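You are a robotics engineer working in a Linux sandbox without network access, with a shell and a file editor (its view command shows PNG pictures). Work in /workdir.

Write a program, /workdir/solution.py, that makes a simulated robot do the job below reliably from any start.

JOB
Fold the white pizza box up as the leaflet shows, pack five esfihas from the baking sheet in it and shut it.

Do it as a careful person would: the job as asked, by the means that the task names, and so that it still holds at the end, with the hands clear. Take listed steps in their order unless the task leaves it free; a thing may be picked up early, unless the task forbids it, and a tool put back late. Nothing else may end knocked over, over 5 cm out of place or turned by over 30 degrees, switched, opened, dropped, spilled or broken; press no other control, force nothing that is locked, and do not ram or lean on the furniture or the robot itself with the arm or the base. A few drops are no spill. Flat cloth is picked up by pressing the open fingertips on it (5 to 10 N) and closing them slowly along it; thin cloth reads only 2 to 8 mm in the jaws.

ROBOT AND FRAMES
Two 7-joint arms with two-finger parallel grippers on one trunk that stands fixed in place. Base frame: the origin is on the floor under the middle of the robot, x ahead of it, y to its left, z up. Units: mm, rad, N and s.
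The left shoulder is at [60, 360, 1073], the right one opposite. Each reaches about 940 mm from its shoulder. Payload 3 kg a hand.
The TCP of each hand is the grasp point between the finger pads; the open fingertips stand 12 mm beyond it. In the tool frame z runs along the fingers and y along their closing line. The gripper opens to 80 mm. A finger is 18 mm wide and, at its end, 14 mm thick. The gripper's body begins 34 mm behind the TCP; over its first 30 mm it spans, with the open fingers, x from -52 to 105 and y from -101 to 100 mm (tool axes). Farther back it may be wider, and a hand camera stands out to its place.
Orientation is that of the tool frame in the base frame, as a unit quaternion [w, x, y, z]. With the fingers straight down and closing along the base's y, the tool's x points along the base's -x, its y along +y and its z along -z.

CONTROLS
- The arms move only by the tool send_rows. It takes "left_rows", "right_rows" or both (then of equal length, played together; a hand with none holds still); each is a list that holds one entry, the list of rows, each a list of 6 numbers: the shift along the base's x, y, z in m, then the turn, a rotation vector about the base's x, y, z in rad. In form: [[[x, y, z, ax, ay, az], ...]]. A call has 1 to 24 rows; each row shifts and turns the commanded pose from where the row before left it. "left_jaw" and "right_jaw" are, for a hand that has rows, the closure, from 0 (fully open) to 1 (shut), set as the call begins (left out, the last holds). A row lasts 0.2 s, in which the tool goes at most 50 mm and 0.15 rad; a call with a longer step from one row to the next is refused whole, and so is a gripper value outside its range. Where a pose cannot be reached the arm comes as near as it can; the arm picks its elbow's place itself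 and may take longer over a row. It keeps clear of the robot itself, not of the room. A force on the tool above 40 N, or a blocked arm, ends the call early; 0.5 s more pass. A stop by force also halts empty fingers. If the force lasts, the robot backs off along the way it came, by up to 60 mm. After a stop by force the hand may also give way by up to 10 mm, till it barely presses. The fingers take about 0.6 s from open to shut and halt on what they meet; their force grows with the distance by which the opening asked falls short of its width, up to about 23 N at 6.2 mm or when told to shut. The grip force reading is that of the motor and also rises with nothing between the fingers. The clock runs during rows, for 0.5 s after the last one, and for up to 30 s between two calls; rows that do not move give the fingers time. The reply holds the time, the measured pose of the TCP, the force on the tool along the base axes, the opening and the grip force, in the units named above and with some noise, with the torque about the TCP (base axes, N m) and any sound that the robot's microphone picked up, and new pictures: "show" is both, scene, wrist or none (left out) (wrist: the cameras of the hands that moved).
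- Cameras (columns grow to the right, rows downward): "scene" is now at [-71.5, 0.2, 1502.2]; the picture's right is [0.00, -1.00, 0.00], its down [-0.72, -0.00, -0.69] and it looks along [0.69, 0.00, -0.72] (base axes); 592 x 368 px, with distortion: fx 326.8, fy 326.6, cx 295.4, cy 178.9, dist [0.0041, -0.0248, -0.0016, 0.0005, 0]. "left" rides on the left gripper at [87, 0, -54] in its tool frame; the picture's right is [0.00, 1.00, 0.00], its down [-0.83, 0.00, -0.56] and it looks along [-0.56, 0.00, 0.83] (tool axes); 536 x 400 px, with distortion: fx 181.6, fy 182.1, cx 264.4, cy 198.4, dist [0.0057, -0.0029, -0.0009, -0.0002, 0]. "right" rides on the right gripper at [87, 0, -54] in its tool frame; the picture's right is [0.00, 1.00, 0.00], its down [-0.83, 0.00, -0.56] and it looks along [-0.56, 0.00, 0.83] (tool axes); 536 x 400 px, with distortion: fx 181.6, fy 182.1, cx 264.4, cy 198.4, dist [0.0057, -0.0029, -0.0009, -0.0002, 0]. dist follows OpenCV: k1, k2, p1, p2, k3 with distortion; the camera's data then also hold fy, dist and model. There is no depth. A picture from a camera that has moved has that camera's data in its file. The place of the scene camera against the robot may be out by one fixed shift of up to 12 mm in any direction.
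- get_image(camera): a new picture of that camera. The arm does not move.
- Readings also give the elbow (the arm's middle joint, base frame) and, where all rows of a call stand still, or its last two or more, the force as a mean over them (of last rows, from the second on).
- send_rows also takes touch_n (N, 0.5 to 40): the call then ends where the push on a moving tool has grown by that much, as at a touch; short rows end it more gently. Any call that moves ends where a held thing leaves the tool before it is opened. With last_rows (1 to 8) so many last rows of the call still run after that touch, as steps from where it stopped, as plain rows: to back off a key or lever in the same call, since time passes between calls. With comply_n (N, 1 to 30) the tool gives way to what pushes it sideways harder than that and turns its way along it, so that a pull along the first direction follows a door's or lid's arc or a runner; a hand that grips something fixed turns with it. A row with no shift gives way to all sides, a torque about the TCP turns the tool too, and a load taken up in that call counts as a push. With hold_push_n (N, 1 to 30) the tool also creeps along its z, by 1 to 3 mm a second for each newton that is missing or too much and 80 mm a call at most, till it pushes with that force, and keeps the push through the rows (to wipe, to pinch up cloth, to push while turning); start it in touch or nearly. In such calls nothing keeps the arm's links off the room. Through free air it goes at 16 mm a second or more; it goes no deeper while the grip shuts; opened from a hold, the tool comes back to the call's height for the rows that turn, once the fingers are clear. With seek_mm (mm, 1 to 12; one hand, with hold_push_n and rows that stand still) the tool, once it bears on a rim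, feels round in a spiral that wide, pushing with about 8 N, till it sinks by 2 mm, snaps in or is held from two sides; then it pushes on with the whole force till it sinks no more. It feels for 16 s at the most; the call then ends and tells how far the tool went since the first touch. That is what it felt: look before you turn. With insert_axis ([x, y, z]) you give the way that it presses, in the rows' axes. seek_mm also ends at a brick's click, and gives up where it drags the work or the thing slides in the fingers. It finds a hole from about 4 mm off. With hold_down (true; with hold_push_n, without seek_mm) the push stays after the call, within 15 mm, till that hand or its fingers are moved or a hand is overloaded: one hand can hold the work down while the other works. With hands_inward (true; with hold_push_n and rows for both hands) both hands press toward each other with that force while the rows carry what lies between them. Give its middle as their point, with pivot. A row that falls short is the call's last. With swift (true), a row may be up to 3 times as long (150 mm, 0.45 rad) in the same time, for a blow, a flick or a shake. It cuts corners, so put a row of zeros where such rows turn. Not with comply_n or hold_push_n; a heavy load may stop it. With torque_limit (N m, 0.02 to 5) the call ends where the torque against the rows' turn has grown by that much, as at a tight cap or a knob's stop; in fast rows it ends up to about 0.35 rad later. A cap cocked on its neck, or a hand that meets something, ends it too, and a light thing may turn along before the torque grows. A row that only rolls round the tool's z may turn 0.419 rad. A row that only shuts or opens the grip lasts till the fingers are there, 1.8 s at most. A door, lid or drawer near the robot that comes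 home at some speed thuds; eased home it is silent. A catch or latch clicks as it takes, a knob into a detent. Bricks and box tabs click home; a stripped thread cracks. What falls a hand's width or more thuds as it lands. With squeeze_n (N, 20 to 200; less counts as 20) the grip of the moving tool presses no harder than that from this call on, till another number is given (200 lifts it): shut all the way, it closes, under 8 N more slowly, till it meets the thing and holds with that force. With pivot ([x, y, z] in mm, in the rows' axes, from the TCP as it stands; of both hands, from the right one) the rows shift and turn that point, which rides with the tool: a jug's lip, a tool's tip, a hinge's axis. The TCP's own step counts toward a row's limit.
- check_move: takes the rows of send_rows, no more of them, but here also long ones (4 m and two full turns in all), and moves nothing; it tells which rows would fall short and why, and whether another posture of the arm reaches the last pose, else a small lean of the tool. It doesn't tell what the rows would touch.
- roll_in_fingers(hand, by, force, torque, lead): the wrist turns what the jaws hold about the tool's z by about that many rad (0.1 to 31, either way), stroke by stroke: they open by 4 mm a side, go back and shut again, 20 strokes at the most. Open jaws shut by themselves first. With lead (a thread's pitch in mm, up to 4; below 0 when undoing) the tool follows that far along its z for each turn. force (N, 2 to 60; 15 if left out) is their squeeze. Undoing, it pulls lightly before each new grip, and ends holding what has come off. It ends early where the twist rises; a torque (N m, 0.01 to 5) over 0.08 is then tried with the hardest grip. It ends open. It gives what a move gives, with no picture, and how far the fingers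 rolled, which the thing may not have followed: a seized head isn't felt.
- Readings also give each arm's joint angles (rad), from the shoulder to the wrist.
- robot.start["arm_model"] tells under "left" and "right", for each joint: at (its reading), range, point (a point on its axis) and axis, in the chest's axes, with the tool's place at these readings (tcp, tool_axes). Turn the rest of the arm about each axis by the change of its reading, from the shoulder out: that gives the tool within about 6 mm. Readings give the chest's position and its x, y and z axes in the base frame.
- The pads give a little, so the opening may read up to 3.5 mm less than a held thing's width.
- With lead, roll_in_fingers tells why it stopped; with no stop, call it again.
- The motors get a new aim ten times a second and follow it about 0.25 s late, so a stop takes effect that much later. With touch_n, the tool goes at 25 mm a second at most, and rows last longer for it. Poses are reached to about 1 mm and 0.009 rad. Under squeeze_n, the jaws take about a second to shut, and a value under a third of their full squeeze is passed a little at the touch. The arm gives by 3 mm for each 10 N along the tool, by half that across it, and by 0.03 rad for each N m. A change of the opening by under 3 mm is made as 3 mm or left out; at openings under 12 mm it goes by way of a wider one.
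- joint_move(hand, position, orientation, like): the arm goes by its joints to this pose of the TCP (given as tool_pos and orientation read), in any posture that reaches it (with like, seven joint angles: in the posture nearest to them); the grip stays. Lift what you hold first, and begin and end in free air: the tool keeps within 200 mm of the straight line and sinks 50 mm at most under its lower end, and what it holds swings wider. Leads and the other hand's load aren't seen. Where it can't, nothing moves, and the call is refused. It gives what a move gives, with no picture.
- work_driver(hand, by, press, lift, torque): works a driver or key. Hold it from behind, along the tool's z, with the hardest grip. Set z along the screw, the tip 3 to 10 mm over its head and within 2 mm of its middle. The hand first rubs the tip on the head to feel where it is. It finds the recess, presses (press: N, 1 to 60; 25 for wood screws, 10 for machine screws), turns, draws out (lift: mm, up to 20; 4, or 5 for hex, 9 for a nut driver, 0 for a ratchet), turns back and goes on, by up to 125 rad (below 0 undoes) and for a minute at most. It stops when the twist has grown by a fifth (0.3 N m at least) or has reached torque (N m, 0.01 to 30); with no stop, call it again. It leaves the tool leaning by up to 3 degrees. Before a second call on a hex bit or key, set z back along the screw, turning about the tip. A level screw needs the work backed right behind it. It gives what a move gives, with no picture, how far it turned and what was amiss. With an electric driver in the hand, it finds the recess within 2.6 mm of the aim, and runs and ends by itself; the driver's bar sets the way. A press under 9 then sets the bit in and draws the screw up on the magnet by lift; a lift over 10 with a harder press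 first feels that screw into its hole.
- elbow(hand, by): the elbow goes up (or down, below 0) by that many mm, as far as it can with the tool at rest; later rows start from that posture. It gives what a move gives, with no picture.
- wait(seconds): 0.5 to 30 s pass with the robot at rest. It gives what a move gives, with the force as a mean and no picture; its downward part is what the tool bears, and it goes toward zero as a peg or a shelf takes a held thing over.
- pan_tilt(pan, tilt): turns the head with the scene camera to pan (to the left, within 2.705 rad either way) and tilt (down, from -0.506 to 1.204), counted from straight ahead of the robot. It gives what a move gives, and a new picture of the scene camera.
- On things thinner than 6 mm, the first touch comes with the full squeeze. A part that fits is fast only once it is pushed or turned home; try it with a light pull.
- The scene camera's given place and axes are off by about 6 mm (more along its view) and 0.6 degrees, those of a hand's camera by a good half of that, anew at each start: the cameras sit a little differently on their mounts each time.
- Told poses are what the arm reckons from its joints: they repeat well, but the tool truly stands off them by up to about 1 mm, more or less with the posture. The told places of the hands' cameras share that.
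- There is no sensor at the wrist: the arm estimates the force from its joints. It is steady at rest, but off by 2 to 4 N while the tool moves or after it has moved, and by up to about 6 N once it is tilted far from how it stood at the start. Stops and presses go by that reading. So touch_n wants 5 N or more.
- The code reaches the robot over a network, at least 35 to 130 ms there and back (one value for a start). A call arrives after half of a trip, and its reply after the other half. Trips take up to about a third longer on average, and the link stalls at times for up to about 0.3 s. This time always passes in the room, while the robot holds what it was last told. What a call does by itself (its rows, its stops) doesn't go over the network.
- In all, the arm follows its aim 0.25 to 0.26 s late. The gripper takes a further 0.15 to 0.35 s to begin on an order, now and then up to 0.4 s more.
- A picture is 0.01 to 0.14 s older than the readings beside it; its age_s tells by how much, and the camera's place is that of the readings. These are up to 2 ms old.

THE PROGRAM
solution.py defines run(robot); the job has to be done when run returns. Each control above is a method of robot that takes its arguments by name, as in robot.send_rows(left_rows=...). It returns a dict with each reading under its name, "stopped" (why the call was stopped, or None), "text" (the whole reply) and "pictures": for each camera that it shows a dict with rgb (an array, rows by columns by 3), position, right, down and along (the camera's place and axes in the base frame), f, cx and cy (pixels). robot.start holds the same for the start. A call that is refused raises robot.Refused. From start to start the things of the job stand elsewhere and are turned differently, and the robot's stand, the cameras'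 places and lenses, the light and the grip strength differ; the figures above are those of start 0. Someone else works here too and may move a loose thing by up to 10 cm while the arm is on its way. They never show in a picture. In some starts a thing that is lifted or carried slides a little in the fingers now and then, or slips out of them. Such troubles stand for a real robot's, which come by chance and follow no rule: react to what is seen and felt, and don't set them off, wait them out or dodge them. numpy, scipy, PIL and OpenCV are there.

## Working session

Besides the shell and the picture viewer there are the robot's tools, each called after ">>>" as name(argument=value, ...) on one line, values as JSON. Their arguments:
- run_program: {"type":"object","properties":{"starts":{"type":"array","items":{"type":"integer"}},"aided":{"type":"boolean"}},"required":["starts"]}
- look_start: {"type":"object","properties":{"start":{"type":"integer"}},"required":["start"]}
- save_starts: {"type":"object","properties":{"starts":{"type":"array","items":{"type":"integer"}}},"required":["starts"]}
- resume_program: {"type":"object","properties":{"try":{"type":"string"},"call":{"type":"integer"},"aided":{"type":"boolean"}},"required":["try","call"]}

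Start 0 reads:
time_s: 0.0
left_tool_pos: [608.3, 253.5, 1056.6]
left_orientation: [0.0, 0.0, 1.0, 0.0]
left_ft_force: [0.0, 0.0, 0.0]
left_torque: [0.0, 0.0, 0.0]
left_finger_gap: 80.0
left_gripper_force: 0.0
left_joint angles: [0.094, 0.045, 0.098, 2.053, -0.005, 1.044, 0.195]
left_elbow: [155.1, 343.0, 1385.2]
right_tool_pos: [487.6, -219.4, 1038.8]
right_orientation: [0.0, -0.001, 1.0, 0.0]
right_ft_force: [0.0, 0.0, 0.0]
right_torque: [0.0, 0.0, 0.0]
right_finger_gap: 80.0
right_gripper_force: 0.0
right_joint angles: [0.169, -0.255, 0.145, 2.436, 0.044, 0.958, 0.283]
right_elbow: [57.0, -348.1, 1399.1]
chest position: [-0.1, -0.1, 1073.2]
chest axes: [[1.0, -0.0002, 0.0], [0.0002, 1.0, 0.0], [0.0, 0.0, 1.0]]
head pan, tilt: [0.002, 0.808]
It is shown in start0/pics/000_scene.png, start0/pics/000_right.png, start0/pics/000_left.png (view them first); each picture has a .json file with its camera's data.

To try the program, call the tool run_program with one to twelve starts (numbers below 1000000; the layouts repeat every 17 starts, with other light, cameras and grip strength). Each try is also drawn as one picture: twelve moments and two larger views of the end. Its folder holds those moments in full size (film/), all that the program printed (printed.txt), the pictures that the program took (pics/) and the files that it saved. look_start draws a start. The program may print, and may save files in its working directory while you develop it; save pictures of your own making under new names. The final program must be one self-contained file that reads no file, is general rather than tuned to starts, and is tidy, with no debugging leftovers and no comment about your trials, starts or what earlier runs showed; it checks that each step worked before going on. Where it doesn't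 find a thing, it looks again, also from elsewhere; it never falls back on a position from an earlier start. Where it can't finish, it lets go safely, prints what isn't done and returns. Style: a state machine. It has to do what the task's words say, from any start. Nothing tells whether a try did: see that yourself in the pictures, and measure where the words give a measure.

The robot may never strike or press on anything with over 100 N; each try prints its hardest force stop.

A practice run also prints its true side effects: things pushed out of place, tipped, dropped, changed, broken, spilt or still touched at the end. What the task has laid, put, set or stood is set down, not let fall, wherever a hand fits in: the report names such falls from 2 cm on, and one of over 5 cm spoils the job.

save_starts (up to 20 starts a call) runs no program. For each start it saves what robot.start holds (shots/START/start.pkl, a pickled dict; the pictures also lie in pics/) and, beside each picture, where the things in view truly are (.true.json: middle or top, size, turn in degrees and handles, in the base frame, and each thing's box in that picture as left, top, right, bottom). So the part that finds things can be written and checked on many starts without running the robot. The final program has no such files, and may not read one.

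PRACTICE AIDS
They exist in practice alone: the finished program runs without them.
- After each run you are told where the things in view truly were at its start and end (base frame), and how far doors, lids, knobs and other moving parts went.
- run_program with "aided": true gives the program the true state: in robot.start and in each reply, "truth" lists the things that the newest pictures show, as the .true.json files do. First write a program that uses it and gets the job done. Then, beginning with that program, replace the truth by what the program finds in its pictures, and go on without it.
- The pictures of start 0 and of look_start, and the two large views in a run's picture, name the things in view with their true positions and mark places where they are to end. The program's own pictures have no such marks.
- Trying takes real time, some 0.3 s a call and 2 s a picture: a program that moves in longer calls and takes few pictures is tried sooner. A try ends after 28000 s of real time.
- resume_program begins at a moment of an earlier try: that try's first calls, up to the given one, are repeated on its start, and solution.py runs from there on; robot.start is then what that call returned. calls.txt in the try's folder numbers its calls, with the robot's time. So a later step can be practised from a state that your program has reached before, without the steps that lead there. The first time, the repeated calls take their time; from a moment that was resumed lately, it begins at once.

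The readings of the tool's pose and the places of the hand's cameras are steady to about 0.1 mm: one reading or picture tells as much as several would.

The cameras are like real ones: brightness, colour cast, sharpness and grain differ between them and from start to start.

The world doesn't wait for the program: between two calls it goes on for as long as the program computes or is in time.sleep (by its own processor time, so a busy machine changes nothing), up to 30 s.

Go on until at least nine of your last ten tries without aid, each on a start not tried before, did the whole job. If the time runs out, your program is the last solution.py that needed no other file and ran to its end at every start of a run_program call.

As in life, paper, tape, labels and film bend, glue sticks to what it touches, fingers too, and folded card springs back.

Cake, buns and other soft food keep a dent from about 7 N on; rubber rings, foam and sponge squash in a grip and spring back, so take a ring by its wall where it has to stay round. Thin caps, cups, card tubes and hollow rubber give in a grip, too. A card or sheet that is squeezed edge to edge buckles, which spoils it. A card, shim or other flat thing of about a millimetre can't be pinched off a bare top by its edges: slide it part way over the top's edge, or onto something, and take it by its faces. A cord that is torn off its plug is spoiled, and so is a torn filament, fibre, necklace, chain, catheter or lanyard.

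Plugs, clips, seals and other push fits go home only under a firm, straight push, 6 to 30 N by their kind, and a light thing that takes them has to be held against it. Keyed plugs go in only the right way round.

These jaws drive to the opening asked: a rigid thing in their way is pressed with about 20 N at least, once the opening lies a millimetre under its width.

```bash
cd /workdir; ls -laR . | head -50; cat start0/pics/*.json; nproc; free -g; python3 -c "import cv2, scipy, numpy; print(cv2.__version__, scipy.__version__, numpy.__version__)"; pip list 2>/dev/null
```

```text
.:
total 16
drwxr-xr-x  4 agent agent 4096 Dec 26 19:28 .
drwxr-xr-x 22 root  root  4096 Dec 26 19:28 ..
drwxr-xr-x  2 agent agent 4096 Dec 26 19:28 pics
drwxr-xr-x  3 agent agent 4096 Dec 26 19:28 start0

./pics:
total 8
drwxr-xr-x 2 agent agent 4096 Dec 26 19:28 .
drwxr-xr-x 4 agent agent 4096 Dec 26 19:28 ..

./start0:
total 12
drwxr-xr-x 3 agent agent 4096 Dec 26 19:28 .
drwxr-xr-x 4 agent agent 4096 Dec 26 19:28 ..
drwxr-xr-x 2 agent agent 4096 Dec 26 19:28 pics

./start0/pics:
total 1000
drwxr-xr-x 2 agent agent   4096 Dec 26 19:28 .
drwxr-xr-x 3 agent agent   4096 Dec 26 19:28 ..
-rw-r--r-- 1 agent agent    268 Jan  1  1970 000_left.json
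-rw-r--r-- 1 agent agent 360054 Jan  1  1970 000_left.png
-rw-r--r-- 1 agent agent    272 Jan  1  1970 000_right.json
-rw-r--r-- 1 agent agent 278270 Jan  1  1970 000_right.png
-rw-r--r-- 1 agent agent    269 Jan  1  1970 000_scene.json
-rw-r--r-- 1 agent agent 364078 Jan  1  1970 000_scene.png
{"position": [522.3, 254.2, 1109.4], "right": [0.0002, 1.0, 0.0001], "down": [0.827, -0.0003, 0.5621], "along": [0.5621, 0.0, -0.827], "f": 181.6, "cx": 264.4, "cy": 198.4, "fy": 182.1, "dist": [0.0057, -0.0029, -0.0009, -0.0002, 0], "model": "radial", "age_s": 0.051}{"position": [401.3, -220.1, 1092.4], "right": [-0.0013, 1.0, 0.0001], "down": [0.8279, 0.0009, 0.561], "along": [0.561, 0.0008, -0.8279], "f": 181.6, "cx": 264.4, "cy": 198.4, "fy": 182.1, "dist": [0.0057, -0.0029, -0.0009, -0.0002, 0], "model": "radial", "age_s": 0.032}{"position": [-71.5, 0.2, 1502.2], "right": [0.0015, -1.0, 0.0], "down": [-0.7235, -0.0011, -0.6903], "along": [0.6903, 0.001, -0.7235], "f": 326.8, "cx": 295.4, "cy": 178.9, "fy": 326.6, "dist": [0.0041, -0.0248, -0.0016, 0.0005, 0], "model": "radial", "age_s": 0.033}2
               total        used        free      shared  buff/cache   available
Mem:               3           0           3           0           0           3
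Swap:              0           0           0
4.12.0 1.16.1 2.3.5
```

View /workdir/start0/pics/000_scene.png

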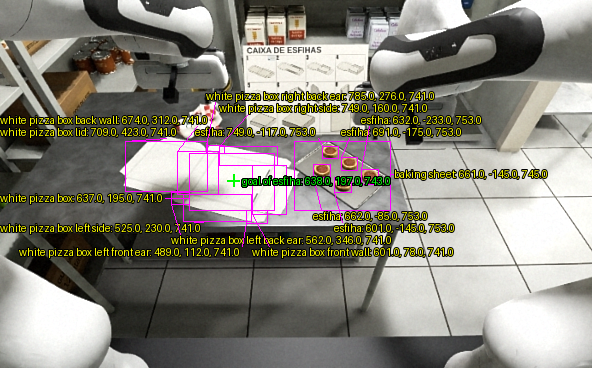

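View /workdir/start0/pics/000_right.png

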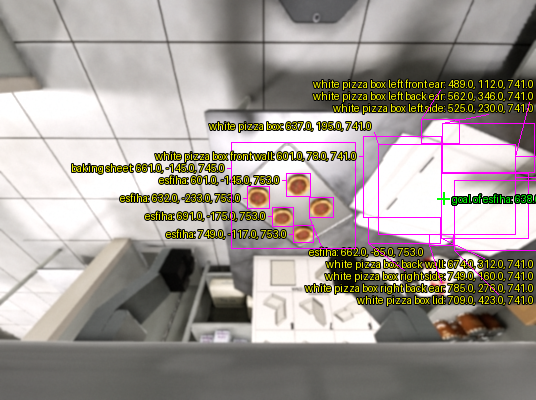

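View /workdir/start0/pics/000_left.png

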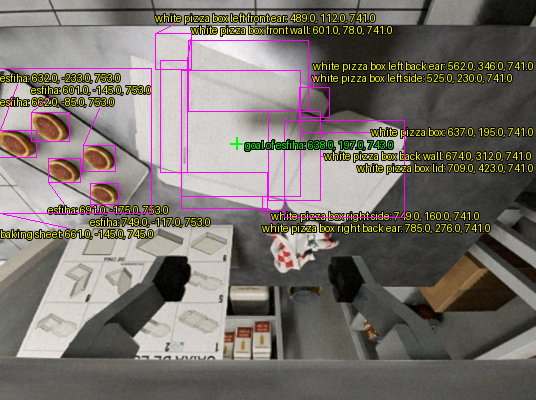

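>>> save_starts(starts=[0,1,2,3,4,5,6,7,8,9,10,11,12,13,14,15,16])

```text
shots/0: start.pkl, pics/000_scene.true.json, pics/000_right.true.json, pics/000_left.true.json
shots/1: start.pkl, pics/000_scene.true.json, pics/000_right.true.json, pics/000_left.true.json
shots/2: start.pkl, pics/000_scene.true.json, pics/000_right.true.json, pics/000_left.true.json
shots/3: start.pkl, pics/000_scene.true.json, pics/000_right.true.json, pics/000_left.true.json
shots/4: start.pkl, pics/000_scene.true.json, pics/000_right.true.json, pics/000_left.true.json
shots/5: start.pkl, pics/000_scene.true.json, pics/000_right.true.json, pics/000_left.true.json
shots/6: start.pkl, pics/000_scene.true.json, pics/000_right.true.json, pics/000_left.true.json
shots/7: start.pkl, pics/000_scene.true.json, pics/000_right.true.json, pics/000_left.true.json
shots/8: start.pkl, pics/000_scene.true.json, pics/000_right.true.json, pics/000_left.true.json
shots/9: start.pkl, pics/000_scene.true.json, pics/000_right.true.json, pics/000_left.true.json
shots/10: start.pkl, pics/000_scene.true.json, pics/000_right.true.json, pics/000_left.true.json
shots/11: start.pkl, pics/000_scene.true.json, pics/000_right.true.json, pics/000_left.true.json
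shots/12: start.pkl, pics/000_scene.true.json, pics/000_right.true.json, pics/000_left.true.json
shots/13: start.pkl, pics/000_scene.true.json, pics/000_right.true.json, pics/000_left.true.json
shots/14: start.pkl, pics/000_scene.true.json, pics/000_right.true.json, pics/000_left.true.json
shots/15: start.pkl, pics/000_scene.true.json, pics/000_right.true.json, pics/000_left.true.json
shots/16: start.pkl, pics/000_scene.true.json, pics/000_right.true.json, pics/000_left.true.json
```

```bash
cd /workdir; ls shots/0 shots/0/pics; cat shots/0/pics/000_scene.true.json; echo; python3 -c "
import pickle
s=pickle.load(open('shots/0/start.pkl','rb'))
for k,v in s.items():
    if k=='pictures':
        for c,p in v.items(): print(c,{a:(b if a!='rgb' else b.shape) for a,b in p.items()})
    else: print(k,repr(v))
"
```

```text
shots/0:
pics
start.pkl

shots/0/pics:
000_left.json
000_left.png
000_left.true.json
000_right.json
000_right.png
000_right.true.json
000_scene.json
000_scene.png
000_scene.true.json
{"time_s": 0.0, "things": [{"name": "white pizza box", "centre": [637.0, 195.0, 741.0], "size": [193.0, 203.0, 3.0], "yaw": -17.0, "tilt": 0, "foot_top_z": [740.0, 743.0], "box": [189, 153, 274, 210]}, {"name": "esfiha", "centre": [691.0, -175.0, 753.0], "size": [52.0, 51.0, 18.0], "yaw": -85.0, "tilt": 0, "foot_top_z": [744.0, 762.0], "box": [341, 157, 357, 170]}, {"name": "white pizza box inside", "top": [638.0, 197.0, 743.0], "size": [166.0, 166.0], "yaw": -17.0}, {"name": "esfiha", "centre": [749.0, -117.0, 753.0], "size": [52.0, 51.0, 18.0], "yaw": 135.0, "tilt": 0, "foot_top_z": [744.0, 762.0], "box": [322, 146, 338, 158]}, {"name": "esfiha", "centre": [662.0, -85.0, 753.0], "size": [52.0, 51.0, 18.0], "yaw": -155.0, "tilt": 0, "foot_top_z": [744.0, 762.0], "box": [313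, 164, 330, 177]}, {"name": "esfiha", "centre": [601.0, -145.0, 753.0], "size": [52.0, 51.0, 18.0], "yaw": -15.0, "tilt": 0, "foot_top_z": [744.0, 762.0], "box": [334, 177, 351, 192]}, {"name": "esfiha", "centre": [632.0, -233.0, 753.0], "size": [52.0, 51.0, 18.0], "yaw": 55.0, "tilt": 0, "foot_top_z": [744.0, 762.0], "box": [361, 169, 378, 184]}, {"name": "white pizza box left side", "centre": [525.0, 230.0, 741.0], "moves": "turns", "axis": [0.3, 0.95, 0.0], "pivot": [545.0, 224.0, 741.0], "now": 0.0, "shut_open": [90.0, 0.0], "box": [183, 194, 251, 221]}, {"name": "white pizza box back wall", "centre": [674.0, 312.0, 741.0], "moves": "turns", "axis": [0.95, -0.3, 0.0], "pivot": [668.0, 292.0, 741.0], "now": -0.0, "shut_open": [90.0, 0.0], "box": [177, 151, 218, 194]}, {"name": "white pizza box left back ear", "centre": [562.0, 346.0, 741.0], "handles": [[575.0, 360.0, 741.0]], "moves": "turns", "axis": [0.95, -0.3, 0.0], "pivot": [554.0, 324.0, 741.0], "now": 0.0, "shut_open": [90.0, 0.0], "box": [171, 192, 189, 204]}, {"name": "baking sheet", "centre": [661.0, -145.0, 745.0], "size": [180.0, 260.0, 10.0], "yaw": 135.0, "tilt": 0, "foot_top_z": [740.0, 750.0], "box": [294, 141, 390, 210]}, {"name": "white pizza box right side", "centre": [749.0, 160.0, 741.0], "moves": "turns", "axis": [-0.3, -0.95, 0.0], "pivot": [729.0, 166.0, 741.0], "now": 0.0, "shut_open": [90.0, 0.0], "box": [219, 146, 277, 165]}, {"name": "white pizza box front wall", "centre": [601.0, 78.0, 741.0], "moves": "turns", "axis": [-0.95, 0.3, 0.0], "pivot": [607.0, 98.0, 741.0], "now": -0.0, "shut_open": [90.0, 0.0], "box": [252, 165, 286, 214]}, {"name": "white pizza box right back ear", "centre": [785.0, 276.0, 741.0], "handles": [[786.0, 294.0, 741.0]], "moves": "turns", "axis": [0.95, -0.3, 0.0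], "pivot": [779.0, 254.0, 741.0], "now": 0.0, "shut_open": [90.0, 0.0], "box": [206, 145, 224, 153]}, {"name": "white pizza box left front ear", "centre": [489.0, 112.0, 741.0], "handles": [[491.0, 91.0, 741.0]], "moves": "turns", "axis": [-0.95, 0.3, 0.0], "pivot": [495.0, 137.0, 741.0], "now": 0.0, "shut_open": [90.0, 0.0], "box": [246, 210, 267, 223]}, {"name": "white pizza box lid", "centre": [709.0, 423.0, 741.0], "moves": "turns", "axis": [0.95, -0.3, 0.0], "pivot": [680.0, 331.0, 741.0], "now": 0.0, "shut_open": [90.0, 0.0], "box": [125, 141, 207, 191]}]}
stopped None
text 'time_s: 0.0\nleft_tool_pos: [608.3, 253.5, 1056.6]\nleft_orientation: [0.0, 0.0, 1.0, 0.0]\nleft_ft_force: [0.0, 0.0, 0.0]\nleft_torque: [0.0, 0.0, 0.0]\nleft_finger_gap: 80.0\nleft_gripper_force: 0.0\nleft_joint angles: [0.094, 0.045, 0.098, 2.053, -0.005, 1.044, 0.195]\nleft_elbow: [155.1, 343.0, 1385.2]\nright_tool_pos: [487.6, -219.4, 1038.8]\nright_orientation: [0.0, -0.001, 1.0, 0.0]\nright_ft_force: [0.0, 0.0, 0.0]\nright_torque: [0.0, 0.0, 0.0]\nright_finger_gap: 80.0\nright_gripper_force: 0.0\nright_joint angles: [0.169, -0.255, 0.145, 2.436, 0.044, 0.958, 0.283]\nright_elbow: [57.0, -348.1, 1399.1]\nchest position: [-0.1, -0.1, 1073.2]\nchest axes: [[1.0, -0.0002, 0.0], [0.0002, 1.0, 0.0], [0.0, 0.0, 1.0]]\nhead pan, tilt: [0.002, 0.808]'
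time_s 0.0
left_tool_pos [608.3, 253.5, 1056.6]
left_orientation [0.0, 0.0, 1.0, 0.0]
left_ft_force [0.0, 0.0, 0.0]
left_torque [0.0, 0.0, 0.0]
left_finger_gap 80.0
left_gripper_force 0.0
left_joint angles [0.094, 0.045, 0.098, 2.053, -0.005, 1.044, 0.195]
left_elbow [155.1, 343.0, 1385.2]
right_tool_pos [487.6, -219.4, 1038.8]
right_orientation [0.0, -0.001, 1.0, 0.0]
right_ft_force [0.0, 0.0, 0.0]
right_torque [0.0, 0.0, 0.0]
right_finger_gap 80.0
right_gripper_force 0.0
right_joint angles [0.169, -0.255, 0.145, 2.436, 0.044, 0.958, 0.283]
right_elbow [57.0, -348.1, 1399.1]
chest position [-0.1, -0.1, 1073.2]
chest axes [[1.0, -0.0002, 0.0], [0.0002, 1.0, 0.0], [0.0, 0.0, 1.0]]
head pan, tilt [0.002, 0.808]
scene {'position': array([-7.1500e+01,  2.0000e-01,  1.5022e+03]), 'right': array([ 0.0015, -1.    ,  0.    ]), 'down': array([-0.7235, -0.0011, -0.6903]), 'along': array([ 0.6903,  0.001 , -0.7235]), 'f': 326.8, 'cx': 295.4, 'cy': 178.9, 'fy': 326.6, 'dist': array([ 0.0041, -0.0248, -0.0016,  0.0005,  0.    ]), 'model': 'radial', 'age_s': 0.033, 'rgb': (368, 592, 3)}
right {'position': array([ 401.3, -220.1, 1092.4]), 'right': array([-1.3e-03,  1.0e+00,  1.0e-04]), 'down': array([0.8279, 0.0009, 0.561 ]), 'along': array([ 5.610e-01,  8.000e-04, -8.279e-01]), 'f': 181.6, 'cx': 264.4, 'cy': 198.4, 'fy': 182.1, 'dist': array([ 0.0057, -0.0029, -0.0009, -0.0002,  0.    ]), 'model': 'radial', 'age_s': 0.032, 'rgb': (400, 536, 3)}
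left {'position': array([ 522.3,  254.2, 1109.4]), 'right': array([2.e-04, 1.e+00, 1.e-04]), 'down': array([ 8.270e-01, -3.000e-04,  5.621e-01]), 'along': array([ 0.5621,  0.    , -0.827 ]), 'f': 181.6, 'cx': 264.4, 'cy': 198.4, 'fy': 182.1, 'dist': array([ 0.0057, -0.0029, -0.0009, -0.0002,  0.    ]), 'model': 'radial', 'age_s': 0.051, 'rgb': (400, 536, 3)}
arm_model {'left': {'at': [0.0946, 0.04538, 0.09826, 2.05163, -0.00506, 1.04441, 0.1953], 'range': [[-2.86234, 2.86234], [-1.72788, 1.72788], [-2.86234, 2.86234], [0.10472, 3.03687], [-2.86234, 2.86234], [-0.57596, 3.12414], [-3.64774, 2.07694]], 'point': [[60.0, 360.0, 0.0], [60.0, 360.0, 0.0], [74.3, 358.6, 315.7], [155.1, 342.8, 312.0], [521.6, 270.7, 190.5], [521.6, 270.7, 190.5], [608.0, 253.6, 83.5]], 'axis': [[0.0, 0.0, -1.0], [0.0945, 0.9955, 0.0], [-0.0451, 0.0043, -0.999], [0.1916, 0.9815, -0.0044], [-0.8484, 0.1679, 0.5021], [0.1941, 0.981, -0.0001], [-0.0004, 0.0002, 1.0]], 'slides': [False, False, False, False, False, False, False], 'tcp': [608.0, 253.6, -16.5], 'tool_axes': [[-1.0, -0.0001, -0.0004], [-0.0001, 1.0, -0.0002], [0.0004, -0.0002, -1.0]]}, 'right': {'at': [0.16877, -0.25447, 0.14486, 2.43613, 0.04416, 0.95871, 0.28222], 'range': [[-2.86234, 2.86234], [-1.72788, 1.72788], [-2.86234, 2.86234], [0.10472, 3.03687], [-2.86234, 2.86234], [-0.57596, 3.12414], [-3.64774, 2.07694]], 'point': [[60.0, -360.0, 0.0], [60.0, -360.0, 0.0], [-18.4, -373.4, 305.8], [57.5, -348.3, 326.4], [403.5, -243.7, 172.9], [403.5, -243.7, 172.9], [487.9, -219.1, 65.8]], 'axis': [[0.0, 0.0, 1.0], [-0.168, 0.9858, 0.0], [-0.2481, -0.0423, 0.9678], [-0.304, 0.952, -0.0363], [0.7853, 0.2288, -0.5754], [-0.2799, 0.96, -0.0003], [-0.0008, -0.0005, -1.0]], 'slides': [False, False, False, False, False, False, False], 'tcp': [487.8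, -219.2, -34.2], 'tool_axes': [[-1.0, -0.0015, 0.0008], [-0.0015, 1.0, -0.0005], [-0.0008, -0.0005, -1.0]]}}
```

```bash
cd /workdir; mkdir -p tmp; python3 -c "
import cv2, numpy as np
ims=[cv2.imread(f'shots/{i}/pics/000_scene.png') for i in range(17)]
print([i.shape for i in ims])
for k in range(3):
    s=[cv2.resize(x,(592,368)) for x in ims[k*6:k*6+6]]
    while len(s)<6: s.append(np.zeros_like(s[0]))
    cv2.imwrite(f'tmp/m{k}.png',np.vstack([np.hstack(s[:3]),np.hstack(s[3:])]))
"
```

```text
[(368, 592, 3), (368, 592, 3), (368, 592, 3), (368, 592, 3), (368, 592, 3), (368, 592, 3), (368, 592, 3), (368, 592, 3), (368, 592, 3), (368, 592, 3), (368, 592, 3), (368, 592, 3), (368, 592, 3), (368, 592, 3), (368, 592, 3), (368, 592, 3), (368, 592, 3)]
```

View /workdir/tmp/m0.png

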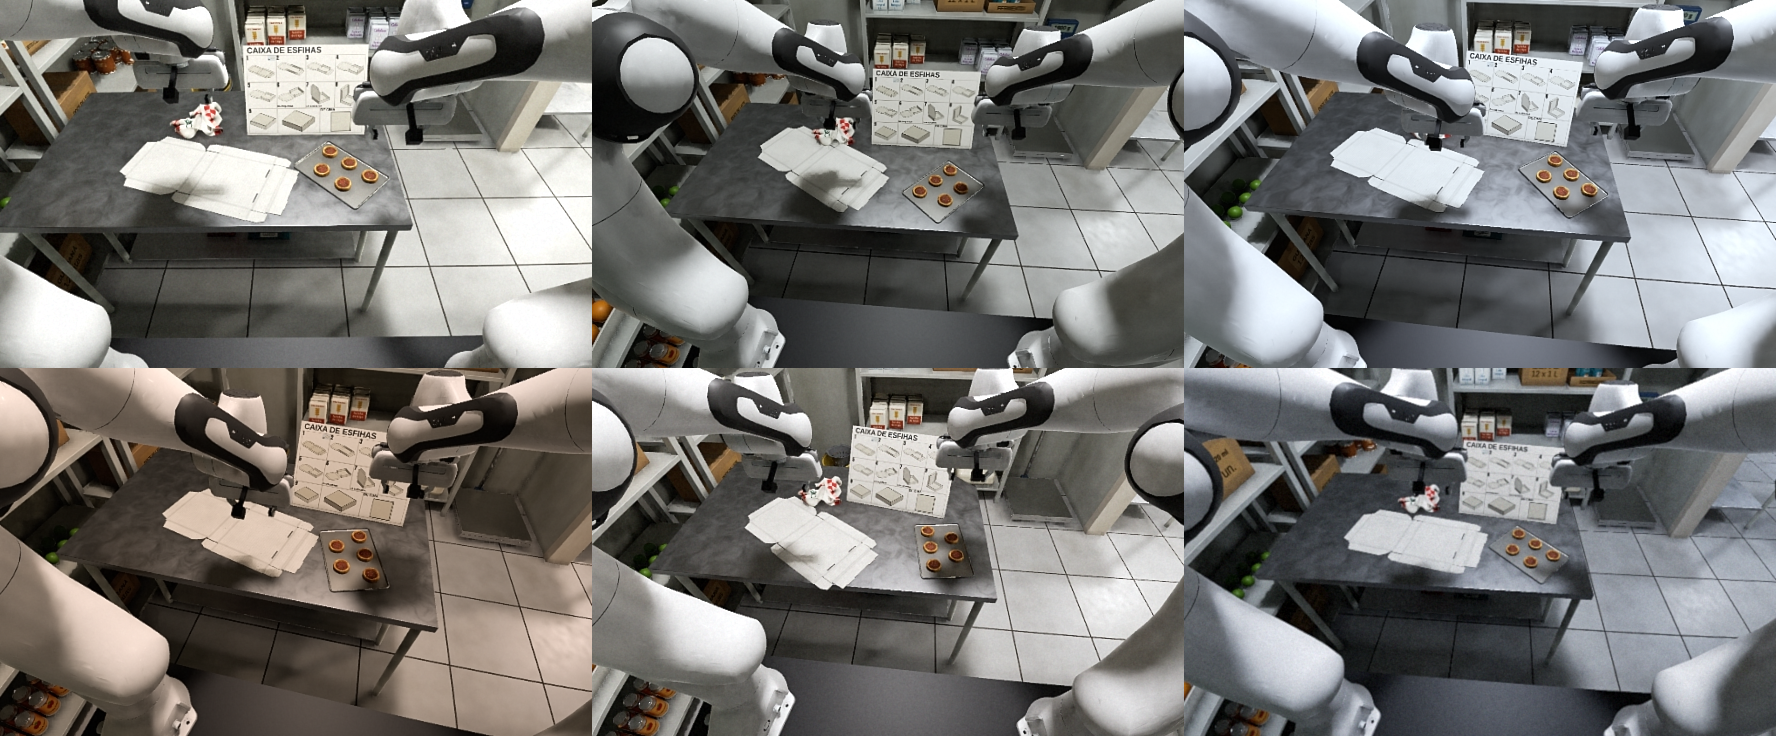

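View /workdir/tmp/m1.png

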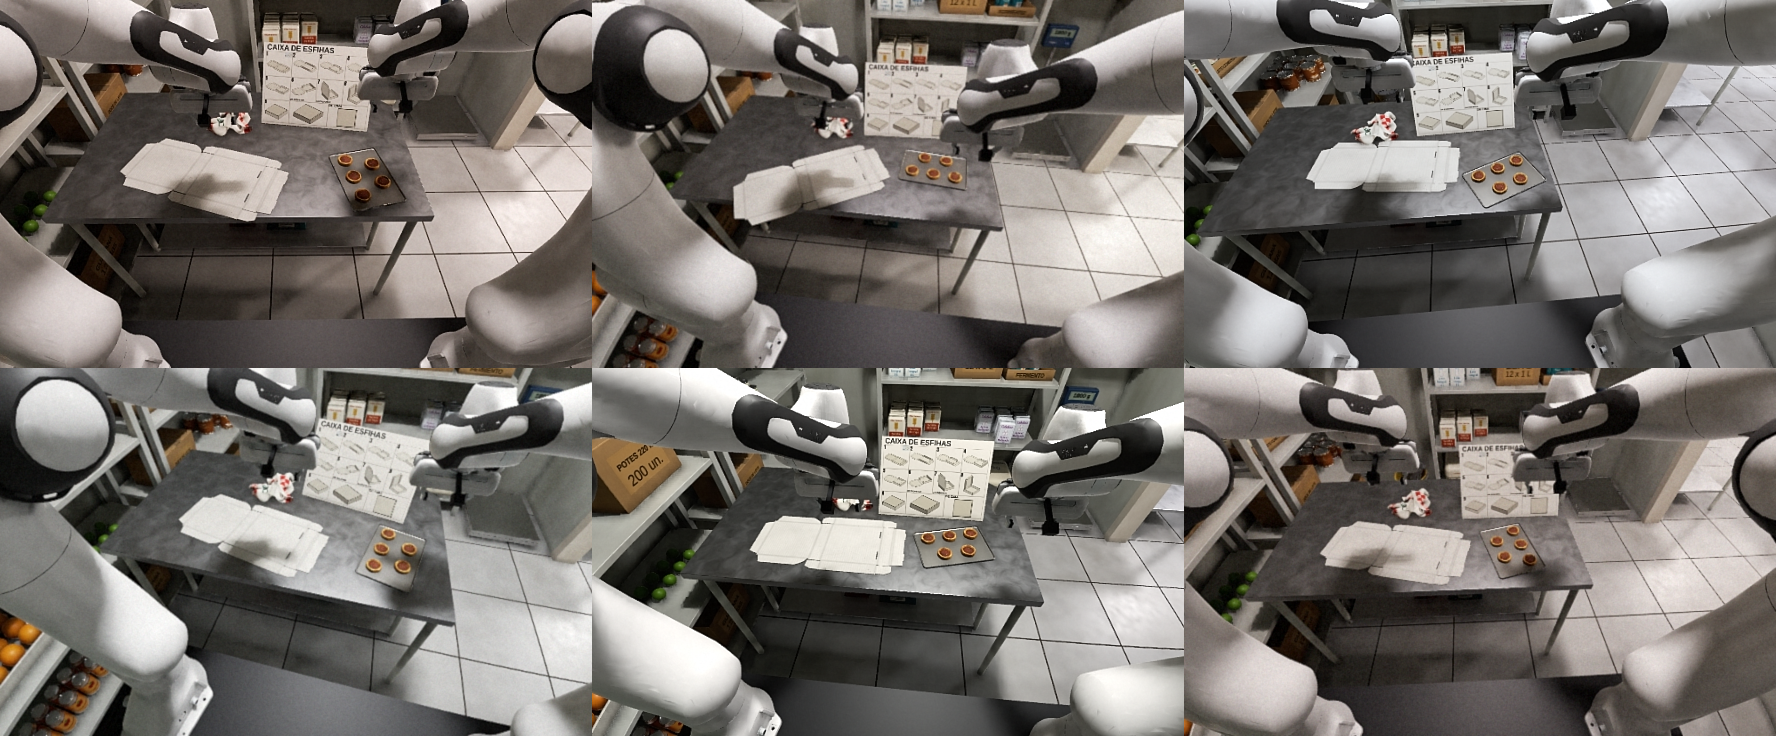

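View /workdir/tmp/m2.png

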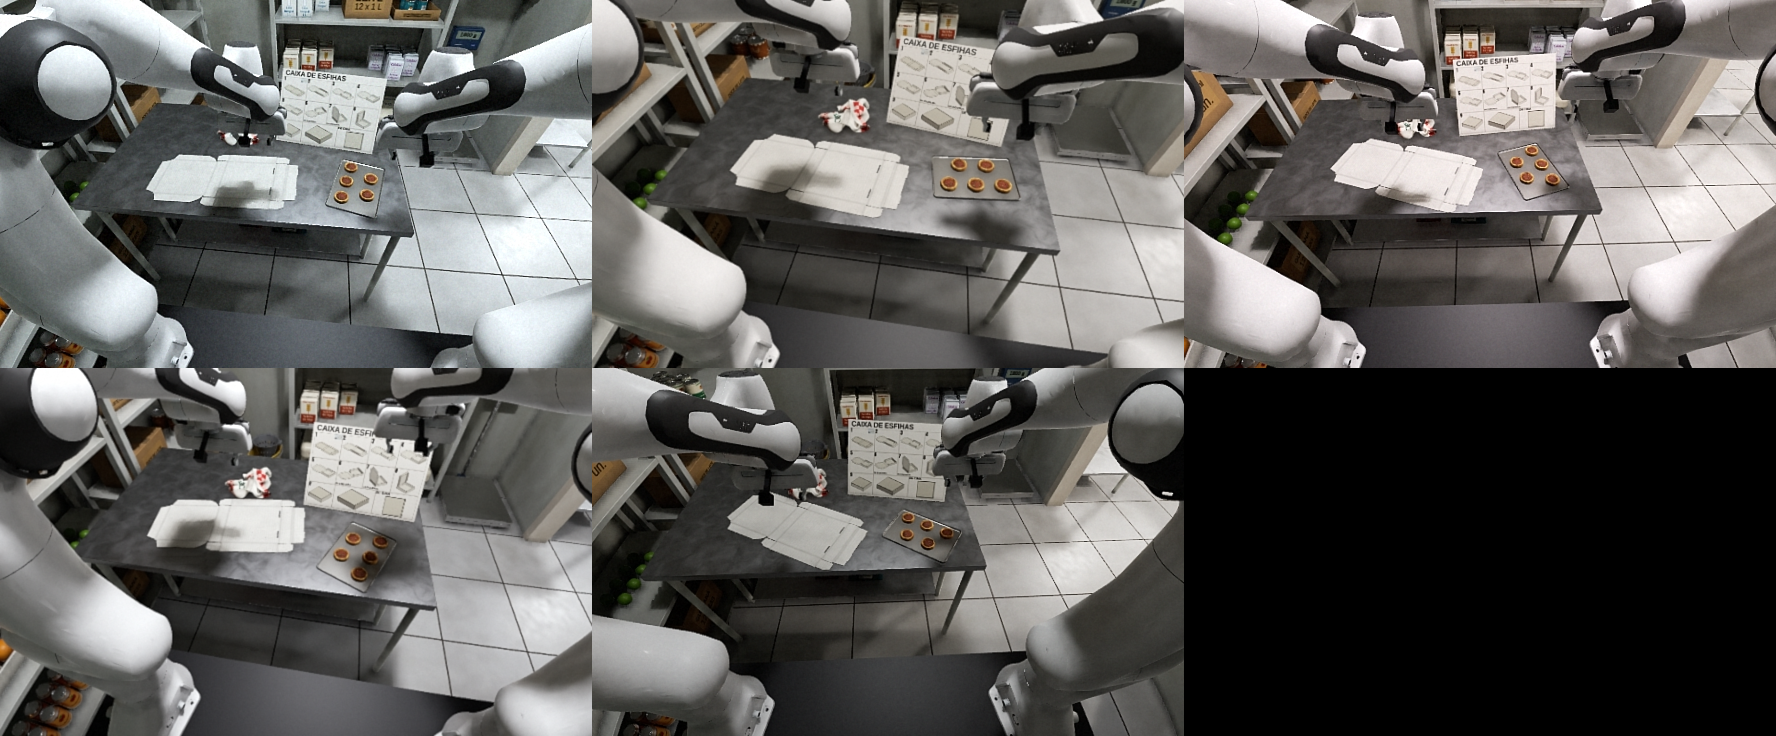

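```bash
cd /workdir; python3 -c "
import json,pickle
for i in range(17):
    d={}
    es=[]
    for c in ['scene','left','right']:
        for t in json.load(open(f'shots/{i}/pics/000_{c}.true.json'))['things']:
            if t['name']=='esfiha':
                if t['centre'] not in es: es.append(t['centre'])
            else: d[t['name']]=t
    b=d['white pizza box']; s=d['baking sheet']; l=d['white pizza box lid']
    st=pickle.load(open(f'shots/{i}/start.pkl','rb'))
    print(i,b['centre'],b['size'],b['yaw'],'lid',l['centre'],'sheet',s['centre'],s['size'],s['yaw'],len(es),[k for k in d if 'pizza' not in k and k!='baking sheet'], st['chest position'])
"
```

```text
0 [637.0, 195.0, 741.0] [193.0, 203.0, 3.0] -17.0 lid [709.0, 423.0, 741.0] sheet [661.0, -145.0, 745.0] [180.0, 260.0, 10.0] 135.0 5 [] [-0.1, -0.1, 1073.2]Traceback (most recent call last):
  File "<string>", line 11, in <module>
    b=d['white pizza box']; s=d['baking sheet']; l=d['white pizza box lid']
                                                   ~^^^^^^^^^^^^^^^^^^^^^^^
KeyError: 'white pizza box lid'
```

```bash
cd /workdir; python3 -c "
import json,pickle
for i in range(17):
    d={}
    es=[]
    for c in ['scene','left','right']:
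        for t in json.load(open(f'shots/{i}/pics/000_{c}.true.json'))['things']:
            if t['name']=='esfiha':
                if t['centre'] not in es: es.append(t['centre'])
            else: d[t['name']]=t
    b=d['white pizza box']; s=d['baking sheet']
    st=pickle.load(open(f'shots/{i}/start.pkl','rb'))
    print(i,b['centre'],b['size'],b['yaw'],'sheet',s['centre'],s['size'],s['yaw'],len(es),[k for k in d if 'pizza' not in k and k!='baking sheet'], st['chest position'], st['left_tool_pos'], st['right_tool_pos'])
    print('     ',[k[16:] for k in d if 'pizza' in k])
"
```

```text
0 [637.0, 195.0, 741.0] [193.0, 203.0, 3.0] -17.0 sheet [661.0, -145.0, 745.0] [180.0, 260.0, 10.0] 135.0 5 [] [-0.1, -0.1, 1073.2] [608.3, 253.5, 1056.6] [487.6, -219.4, 1038.8]
      ['', 'inside', 'left side', 'back wall', 'left back ear', 'right side', 'front wall', 'right back ear', 'left front ear', 'lid']
1 [642.0, 258.0, 745.0] [193.0, 203.0, 3.0] -32.0 sheet [584.0, -151.0, 745.0] [180.0, 260.0, 10.0] -135.0 5 [] [-0.2, 0.2, 1073.1] [597.8, 199.3, 1001.7] [587.3, -283.3, 1005.3]
      ['', 'inside', 'front wall', 'wall top', 'inner wall', 'right front ear', 'left front ear', 'right side', 'left side', 'back wall']
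2 [666.0, 277.0, 741.0] [193.0, 203.0, 3.0] -21.0 sheet [661.0, -194.0, 745.0] [180.0, 260.0, 10.0] 128.0 5 [] [0.0, 0.1, 1073.0] [533.8, 158.3, 991.0] [569.9, -261.0, 1027.6]
      ['', 'inside', 'left front ear', 'wall top', 'inner wall', 'front wall', 'left side', 'right front ear', 'right side', 'left back ear']
3 [639.0, 300.0, 742.0] [193.0, 203.0, 3.0] -15.0 sheet [605.0, -23.0, 745.0] [180.0, 260.0, 10.0] 107.0 5 [] [0.0, -0.0, 1073.0] [499.6, 252.3, 982.1] [629.6, -120.5, 1007.7]
      ['', 'inside', 'left front ear', 'left side', 'front wall', 'wall top', 'inner wall', 'left back ear', 'back wall', 'right front ear']
4 [574.0, 327.0, 742.0] [193.0, 203.0, 3.0] -32.0 sheet [598.0, -107.0, 745.0] [180.0, 260.0, 10.0] -82.0 5 [] [0.0, 0.0, 1073.1] [532.7, 361.6, 1031.6] [636.8, -144.8, 1027.7]
      ['', 'inside', 'left side', 'back wall', 'left back ear', 'front wall', 'left front ear', 'wall top', 'right side', 'inner wall']
5 [672.0, 242.0, 741.0] [193.0, 203.0, 3.0] -11.0 sheet [638.0, -118.0, 745.0] [180.0, 260.0, 10.0] 139.0 5 [] [-0.1, 0.1, 1073.1] [533.4, 189.0, 1082.0] [576.8, -229.4, 1050.5]
      ['', 'inside', 'left front ear', 'left side', 'front wall', 'wall top', 'inner wall', 'left back ear', 'back wall', 'right front ear']
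6 [612.0, 224.0, 741.0] [193.0, 203.0, 3.0] -18.0 sheet [618.0, -240.0, 745.0] [180.0, 260.0, 10.0] -77.0 5 [] [0.1, 0.0, 1073.0] [599.3, 208.2, 994.7] [642.8, -272.0, 1002.2]
      ['', 'inside', 'front wall', 'left side', 'right side', 'wall top', 'back wall', 'inner wall', 'left front ear', 'right front ear']Traceback (most recent call last):
  File "<string>", line 11, in <module>
    b=d['white pizza box']; s=d['baking sheet']
                              ~^^^^^^^^^^^^^^^^
KeyError: 'baking sheet'
```

```bash
cd /workdir; python3 -c "
import json,pickle,numpy as np
parts={}
for i in range(17):
    d={}
    es=[]
    for c in ['scene','left','right']:
        for t in json.load(open(f'shots/{i}/pics/000_{c}.true.json'))['things']:
            if t['name']=='esfiha':
                if t['centre'] not in es: es.append(t['centre'])
            else: d[t['name']]=t
    b=d['white pizza box']; s=d.get('baking sheet',{})
    print(i,b['centre'],b['yaw'],'sheet',s.get('centre'),s.get('yaw'),len(es),b['foot_top_z'],b['tilt'])
    a=np.radians(b['yaw']); R=np.array([[np.cos(a),np.sin(a),0],[-np.sin(a),np.cos(a),0],[0,0,1]])
    c=np.array(b['centre'])
    for k,t in d.items():
        if 'pivot' in t:
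            parts.setdefault(k,[]).append(np.r_[R@(np.array(t['centre'])-c),R@(np.array(t['pivot'])-c),R@np.array(t['axis']),t['now'],t['shut_open'], R@(np.array(t.get('handles',[c])[0])-c)])
np.set_printoptions(precision=1,suppress=True,linewidth=200)
for k,v in parts.items(): print(k[16:].ljust(18),len(v),np.mean(v,0), np.std(v,0)[9])
"
```

```text
0 [637.0, 195.0, 741.0] -17.0 sheet [661.0, -145.0, 745.0] 135.0 5 [740.0, 743.0] 0
1 [642.0, 258.0, 745.0] -32.0 sheet [584.0, -151.0, 745.0] -135.0 5 [741.0, 750.0] 2
2 [666.0, 277.0, 741.0] -21.0 sheet [661.0, -194.0, 745.0] 128.0 5 [740.0, 743.0] 0
3 [639.0, 300.0, 742.0] -15.0 sheet [605.0, -23.0, 745.0] 107.0 5 [740.0, 744.0] 0
4 [574.0, 327.0, 742.0] -32.0 sheet [598.0, -107.0, 745.0] -82.0 5 [740.0, 744.0] 0
5 [672.0, 242.0, 741.0] -11.0 sheet [638.0, -118.0, 745.0] 139.0 5 [740.0, 743.0] 0
6 [612.0, 224.0, 741.0] -18.0 sheet [618.0, -240.0, 745.0] -77.0 5 [740.0, 743.0] 0
7 [628.0, 279.0, 741.0] 29.0 sheet None None 5 [740.0, 743.0] 0
8 [708.0, 203.0, 742.0] -5.0 sheet [604.0, -148.0, 745.0] -156.0 5 [740.0, 744.0] 0
9 [606.0, 286.0, 741.0] -12.0 sheet [619.0, -143.0, 745.0] -104.0 5 [740.0, 743.0] 0
10 [656.0, 206.0, 741.0] -1.0 sheet [674.0, -158.0, 745.0] -166.0 5 [740.0, 743.0] 0
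11 [641.0, 198.0, 741.0] -13.0 sheet [638.0, -160.0, 745.0] 104.0 5 [740.0, 743.0] 0
12 [641.0, 264.0, 741.0] 2.0 sheet [645.0, -153.0, 745.0] -104.0 5 [740.0, 743.0] 0
13 [590.0, 247.0, 741.0] -6.0 sheet [638.0, -156.0, 745.0] 5.0 5 [740.0, 743.0] 0
14 [628.0, 175.0, 741.0] -18.0 sheet [648.0, -214.0, 745.0] 108.0 5 [740.0, 743.0] 0
15 [657.0, 292.0, 741.0] 8.0 sheet None None 5 [740.0, 743.0] 0
16 [643.0, 248.0, 741.0] -27.0 sheet [613.0, -169.0, 745.0] 147.0 5 [740.0, 743.0] 0
left side          17 [-117.2    0.1   -0.2  -96.4    0.    -0.1    0.     1.     0.     0.    90.     0.     0.     0.     0. ] 0.023529411764705865
back wall          16 [  0.2 122.3   0.1   0.2 101.6   0.1   1.   -0.    0.    0.   90.    0.    0.    0.    0. ] 0.0
left back ear      13 [-116.7  121.7    0.  -117.5   98.4    0.     1.    -0.     0.     0.    90.     0.  -108.4  138.9    0. ] 0.0
right side         13 [117.2  -0.3   0.3  96.4  -0.4   0.2  -0.   -1.    0.    0.   90.    0.    0.    0.    0. ] 0.0
front wall         17 [  -0.  -122.3    0.    -0.1 -101.7    0.    -1.     0.    -0.     0.    90.     0.     0.     0.     0. ] 0.0
right back ear     4 [117.3 121.2   0.  118.4  98.1   0.    1.   -0.    0.    0.   90.    0.  113.4 138.5   0. ] 0.0
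left front ear     16 [-116.9 -123.8   -0.2 -117.8  -98.3   -0.2   -1.     0.    -0.     0.    90.     0.  -108.5 -143.5   -0.2] 0.04841229182759268
lid                2 [  2.2 239.    0.    1.2 142.9   0.    1.   -0.    0.    0.   90.    0.    0.    0.    0. ] 0.0
wall top           15 [  -0.  -146.2    0.     0.1 -142.8    0.    -1.    -0.    -0.     0.    90.     0.     0.     0.     0. ] 0.0
inner wall         13 [   0.  -169.8    0.    -0.  -149.4    0.    -1.    -0.    -0.     0.    90.     0.    -0.  -181.7    0. ] 0.0
right front ear    9 [ 117.3 -123.8    0.4  117.9  -98.3    0.4   -1.     0.    -0.     0.    90.     0.   113.  -143.4    0.4] 0.0
left lid wing      2 [-107.7  242.6    0.   -91.8  239.7    0.     0.     1.     0.     0.    90.     0.  -116.7  251.7    0. ] 0.0
```

```bash
cd /workdir; cat > solution.py <<'EOF'
import numpy as np, pickle
from scipy.spatial.transform import Rotation as Rot
def q2R(q): return Rot.from_quat([q[1],q[2],q[3],q[0]]).as_matrix()
DOWN=np.diag([-1.,1,-1])
def rv(v): return Rot.from_rotvec(v).as_matrix()
def run(robot):
    st={'r':robot.start}
    def go(h,p,R,jaw=None,**kw):
        r=st['r']; p0=np.array(r[h+'_tool_pos']); R0=q2R(r[h+'_orientation'])
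        d=(np.array(p)-p0); w=Rot.from_matrix(R@R0.T).as_rotvec()
        n=int(max(1,np.ceil(max(np.linalg.norm(d)/40,np.linalg.norm(w)/0.13))))
        rows=[list(d/n/1000)+list(w/n)]*n
        for i in range(0,n,24):
            a={h+'_rows':[rows[i:i+24]]}
            if jaw is not None: a[h+'_jaw']=jaw
            st['r']=robot.send_rows(**a,**kw)
        print(st['r']['text'][:300] if st['r']['stopped'] else '', h, st['r'][h+'_tool_pos'], p)
    pics=[]
    def pic(c):
        pics.append(robot.get_image(camera=c)['pictures'][c])
    for y in (-130,-20,70):
      for z in (930,850):
        R=rv([0,-0.5,0])@DOWN
        go('right',[880,y,z+20],R); pic('right')
    go('right',[560,-250,1050],DOWN)
    for p in ([640,200,950],[700,420,950],[640,80,870],[600,80,870],[750,400,870]):
        go('left',p,rv([0,0.45,0])@DOWN); pic('left')
    go('left',[520,0,800],rv([0,0,1.2])@DOWN); pic('left')
    pic('scene')
    pickle.dump(pics,open('pics.pkl','wb'))
EOF
```

```text
(no output)
```

>>> run_program(starts=[0], aided=true)

```text
start 0: the program ran to its end; ended at 27 s after 26 calls; force stops 0; side effects: none; picture: runs/002_start0/film.png
truly, at the start (base frame, mm): white pizza box middle [637.0, 195.0, 741.0], turned -17.0 degrees; esfiha middle [691.0, -175.0, 753.0], turned -85.0 degrees; white pizza box inside top [638.0, 197.0, 743.0], turned -17.0 degrees; esfiha middle [749.0, -117.0, 753.0], turned 135.0 degrees; esfiha middle [662.0, -85.0, 753.0], turned -155.0 degrees; esfiha middle [601.0, -145.0, 753.0], turned -15.0 degrees; esfiha middle [632.0, -233.0, 753.0], turned 55.0 degrees; white pizza box left side middle [525.0, 230.0, 741.0], turned to 0.0 degrees (shut 90.0, open 0.0); white pizza box back wall middle [674.0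, 312.0, 741.0], turned to -0.0 degrees (shut 90.0, open 0.0); white pizza box left back ear middle [562.0, 346.0, 741.0], turned to 0.0 degrees (shut 90.0, open 0.0); baking sheet middle [661.0, -145.0, 745.0], turned 135.0 degrees; white pizza box right side middle [749.0, 160.0, 741.0], turned to 0.0 degrees (shut 90.0, open 0.0); white pizza box front wall middle [601.0, 78.0, 741.0], turned to -0.0 degrees (shut 90.0, open 0.0); white pizza box right back ear middle [785.0, 276.0, 741.0], turned to 0.0 degrees (shut 90.0, open 0.0); white pizza box left front ear middle [489.0, 112.0, 741.0], turned to 0.0 degrees (shut 90.0, open 0.0); white pizza box lid middle [709.0, 423.0, 741.0], turned to 0.0 degrees (shut 90.0, open 0.0)
truly, at the end (base frame, mm): white pizza box middle [637.0, 195.0, 741.0], turned -17.0 degrees; esfiha middle [691.0, -175.0, 753.0], turned -85.0 degrees; white pizza box inside top [638.0, 197.0, 743.0], turned -17.0 degrees; esfiha middle [749.0, -117.0, 753.0], turned 135.0 degrees; esfiha middle [662.0, -85.0, 753.0], turned -155.0 degrees; esfiha middle [601.0, -145.0, 753.0], turned -15.0 degrees; esfiha middle [632.0, -233.0, 753.0], turned 55.0 degrees; white pizza box inner wall middle [586.0, 33.0, 741.0], turned to 0.0 degrees (shut 90.0, open 0.0); white pizza box wall top middle [593.0, 56.0, 741.0], turned to 0.0 degrees (shut 90.0, open 0.0); white pizza box front wall middle [601.0, 78.0, 741.0], turned to -0.0 degrees (shut 90.0, open 0.0); white pizza box left front ear middle [489.0, 112.0, 741.0], turned to 0.0 degrees (shut 90.0, open 0.0); white pizza box right front ear middle [712.0, 42.0, 741.0], turned to 0.0 degrees (shut 90.0, open 0.0); baking sheet middle [661.0, -145.0, 745.0], turned 135.0 degrees; white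 pizza box left side middle [525.0, 230.0, 741.0], turned to 0.0 degrees (shut 90.0, open 0.0); white pizza box right side middle [749.0, 160.0, 741.0], turned to 0.0 degrees (shut 90.0, open 0.0); white pizza box back wall middle [674.0, 312.0, 741.0], turned to -0.0 degrees (shut 90.0, open 0.0)
truly, parts that move: white pizza box left side turns from 90 (shut) to 0 (open) degrees: 0 at the start, 0 to 0 on the way, 0 at the end; white pizza box back wall turns from 90 (shut) to 0 (open) degrees: -0 at the start, -0 to -0 on the way, -0 at the end; white pizza box left back ear turns from 90 (shut) to 0 (open) degrees: 0 at the start, 0 to 0 on the way, 0 at the end; white pizza box right side turns from 90 (shut) to 0 (open) degrees: 0 at the start, 0 to 0 on the way, 0 at the end; white pizza box front wall turns from 90 (shut) to 0 (open) degrees: -0 at the start, -0 to -0 on the way, -0 at the end; white pizza box right back ear turns from 90 (shut) to 0 (open) degrees: 0 at the start, 0 to 0 on the way, 0 at the end; white pizza box left front ear turns from 90 (shut) to 0 (open) degrees: 0 at the start, 0 to 0 on the way, 0 at the end; white pizza box lid turns from 90 (shut) to 0 (open) degrees: 0 at the start, 0 to 0 on the way, 0 at the end
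 right [880.5, -130.0, 949.5] [880, -130, 950]
 right [880.2, -129.7, 869.7] [880, -130, 870]
 right [879.1, -20.5, 950.7] [880, -20, 950]
 right [879.6, -19.7, 870.7] [880, -20, 870]
 right [879.5, -20.3, 869.7] [880, 70, 950]
 right [878.1, -18.1, 869.8] [880, 70, 870]
 right [560.8, -250.3, 1050.6] [560, -250, 1050]
 left [639.2, 199.7, 950.5] [640, 200, 950]
 left [700.5, 419.9, 949.7] [700, 420, 950]
 left [639.9, 80.6, 868.6] [640, 80, 870]
 left [599.3, 79.2, 869.9] [600, 80, 870]
 left [750.2, 399.6, 870.3] [750, 400, 870]
 left [520.6, 0.4, 799.8] [520, 0, 800]
```

```bash
cd /workdir; ls -R runs/002_start0; cat runs/002_start0/calls.txt | cut -c1-250
```

```text
runs/002_start0:
calls.txt
film
film.png
pics
pics.pkl
printed.txt
solution.py

runs/002_start0/film:
00_0s.png
01_6s.png
02_6s.png
03_13s.png
04_13s.png
05_20s.png
06_20s.png
07_27s.png
08_27s.png
09_27s.png
10_27s.png
11_27s.png

runs/002_start0/pics:
000_left.json
000_left.png
000_right.json
000_right.png
000_scene.json
000_scene.png
002_right.json
002_right.png
004_right.json
004_right.png
007_right.json
007_right.png
009_right.json
009_right.png
011_right.json
011_right.png
013_right.json
013_right.png
017_left.json
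017_left.png
019_left.json
019_left.png
022_left.json
022_left.png
024_left.json
024_left.png
026_left.json
026_left.png
029_left.json
029_left.png
030_scene.json
030_scene.png
1 3.0 s send_rows
2 3.2 s get_image
3 4.4 s send_rows
4 4.6 s get_image
5 6.1 s send_rows
6 6.3 s get_image
7 7.6 s send_rows
8 7.8 s get_image
9 8.6 s send_rows
10 8.8 s get_image
11 9.8 s send_rows
12 9.9 s get_image
13 13.4 s send_rows
14 14.9 s send_rows
15 15.1 s get_image
16 16.9 s send_rows
17 17.1 s get_image
18 19.6 s send_rows
19 19.8 s get_image
20 20.6 s send_rows
21 20.8 s get_image
22 23.4 s send_rows
23 23.6 s get_image
24 26.6 s send_rows
25 26.8 s get_image
26 27.0 s get_image
```

```bash
cd /workdir; cat > mont.py <<'EOF'
import sys,cv2,numpy as np
# usage: mont.py out cols scale files...
out,cols,sc=sys.argv[1],int(sys.argv[2]),float(sys.argv[3])
ims=[]
for f in sys.argv[4:]:
    im=cv2.imread(f)
    im=cv2.resize(im,None,fx=sc,fy=sc,interpolation=cv2.INTER_CUBIC if sc>1 else cv2.INTER_AREA)
    cv2.putText(im,f.split('/')[-1][:-4],(4,14),cv2.FONT_HERSHEY_SIMPLEX,0.5,(0,255,255),1)
    ims.append(im)
H=max(i.shape[0] for i in ims);W=max(i.shape[1] for i in ims)
ims=[cv2.copyMakeBorder(i,0,H-i.shape[0],0,W-i.shape[1],cv2.BORDER_CONSTANT) for i in ims]
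while len(ims)%cols: ims.append(np.zeros_like(ims[0]))
cv2.imwrite(out,np.vstack([np.hstack(ims[i:i+cols]) for i in range(0,len(ims),cols)]))
EOF
python3 mont.py tmp/a.png 3 1 runs/002_start0/pics/{002,004,007,009}_right.png runs/002_start0/pics/0{17,19,22,24,26}_left.png
```

```text
(no output)
```

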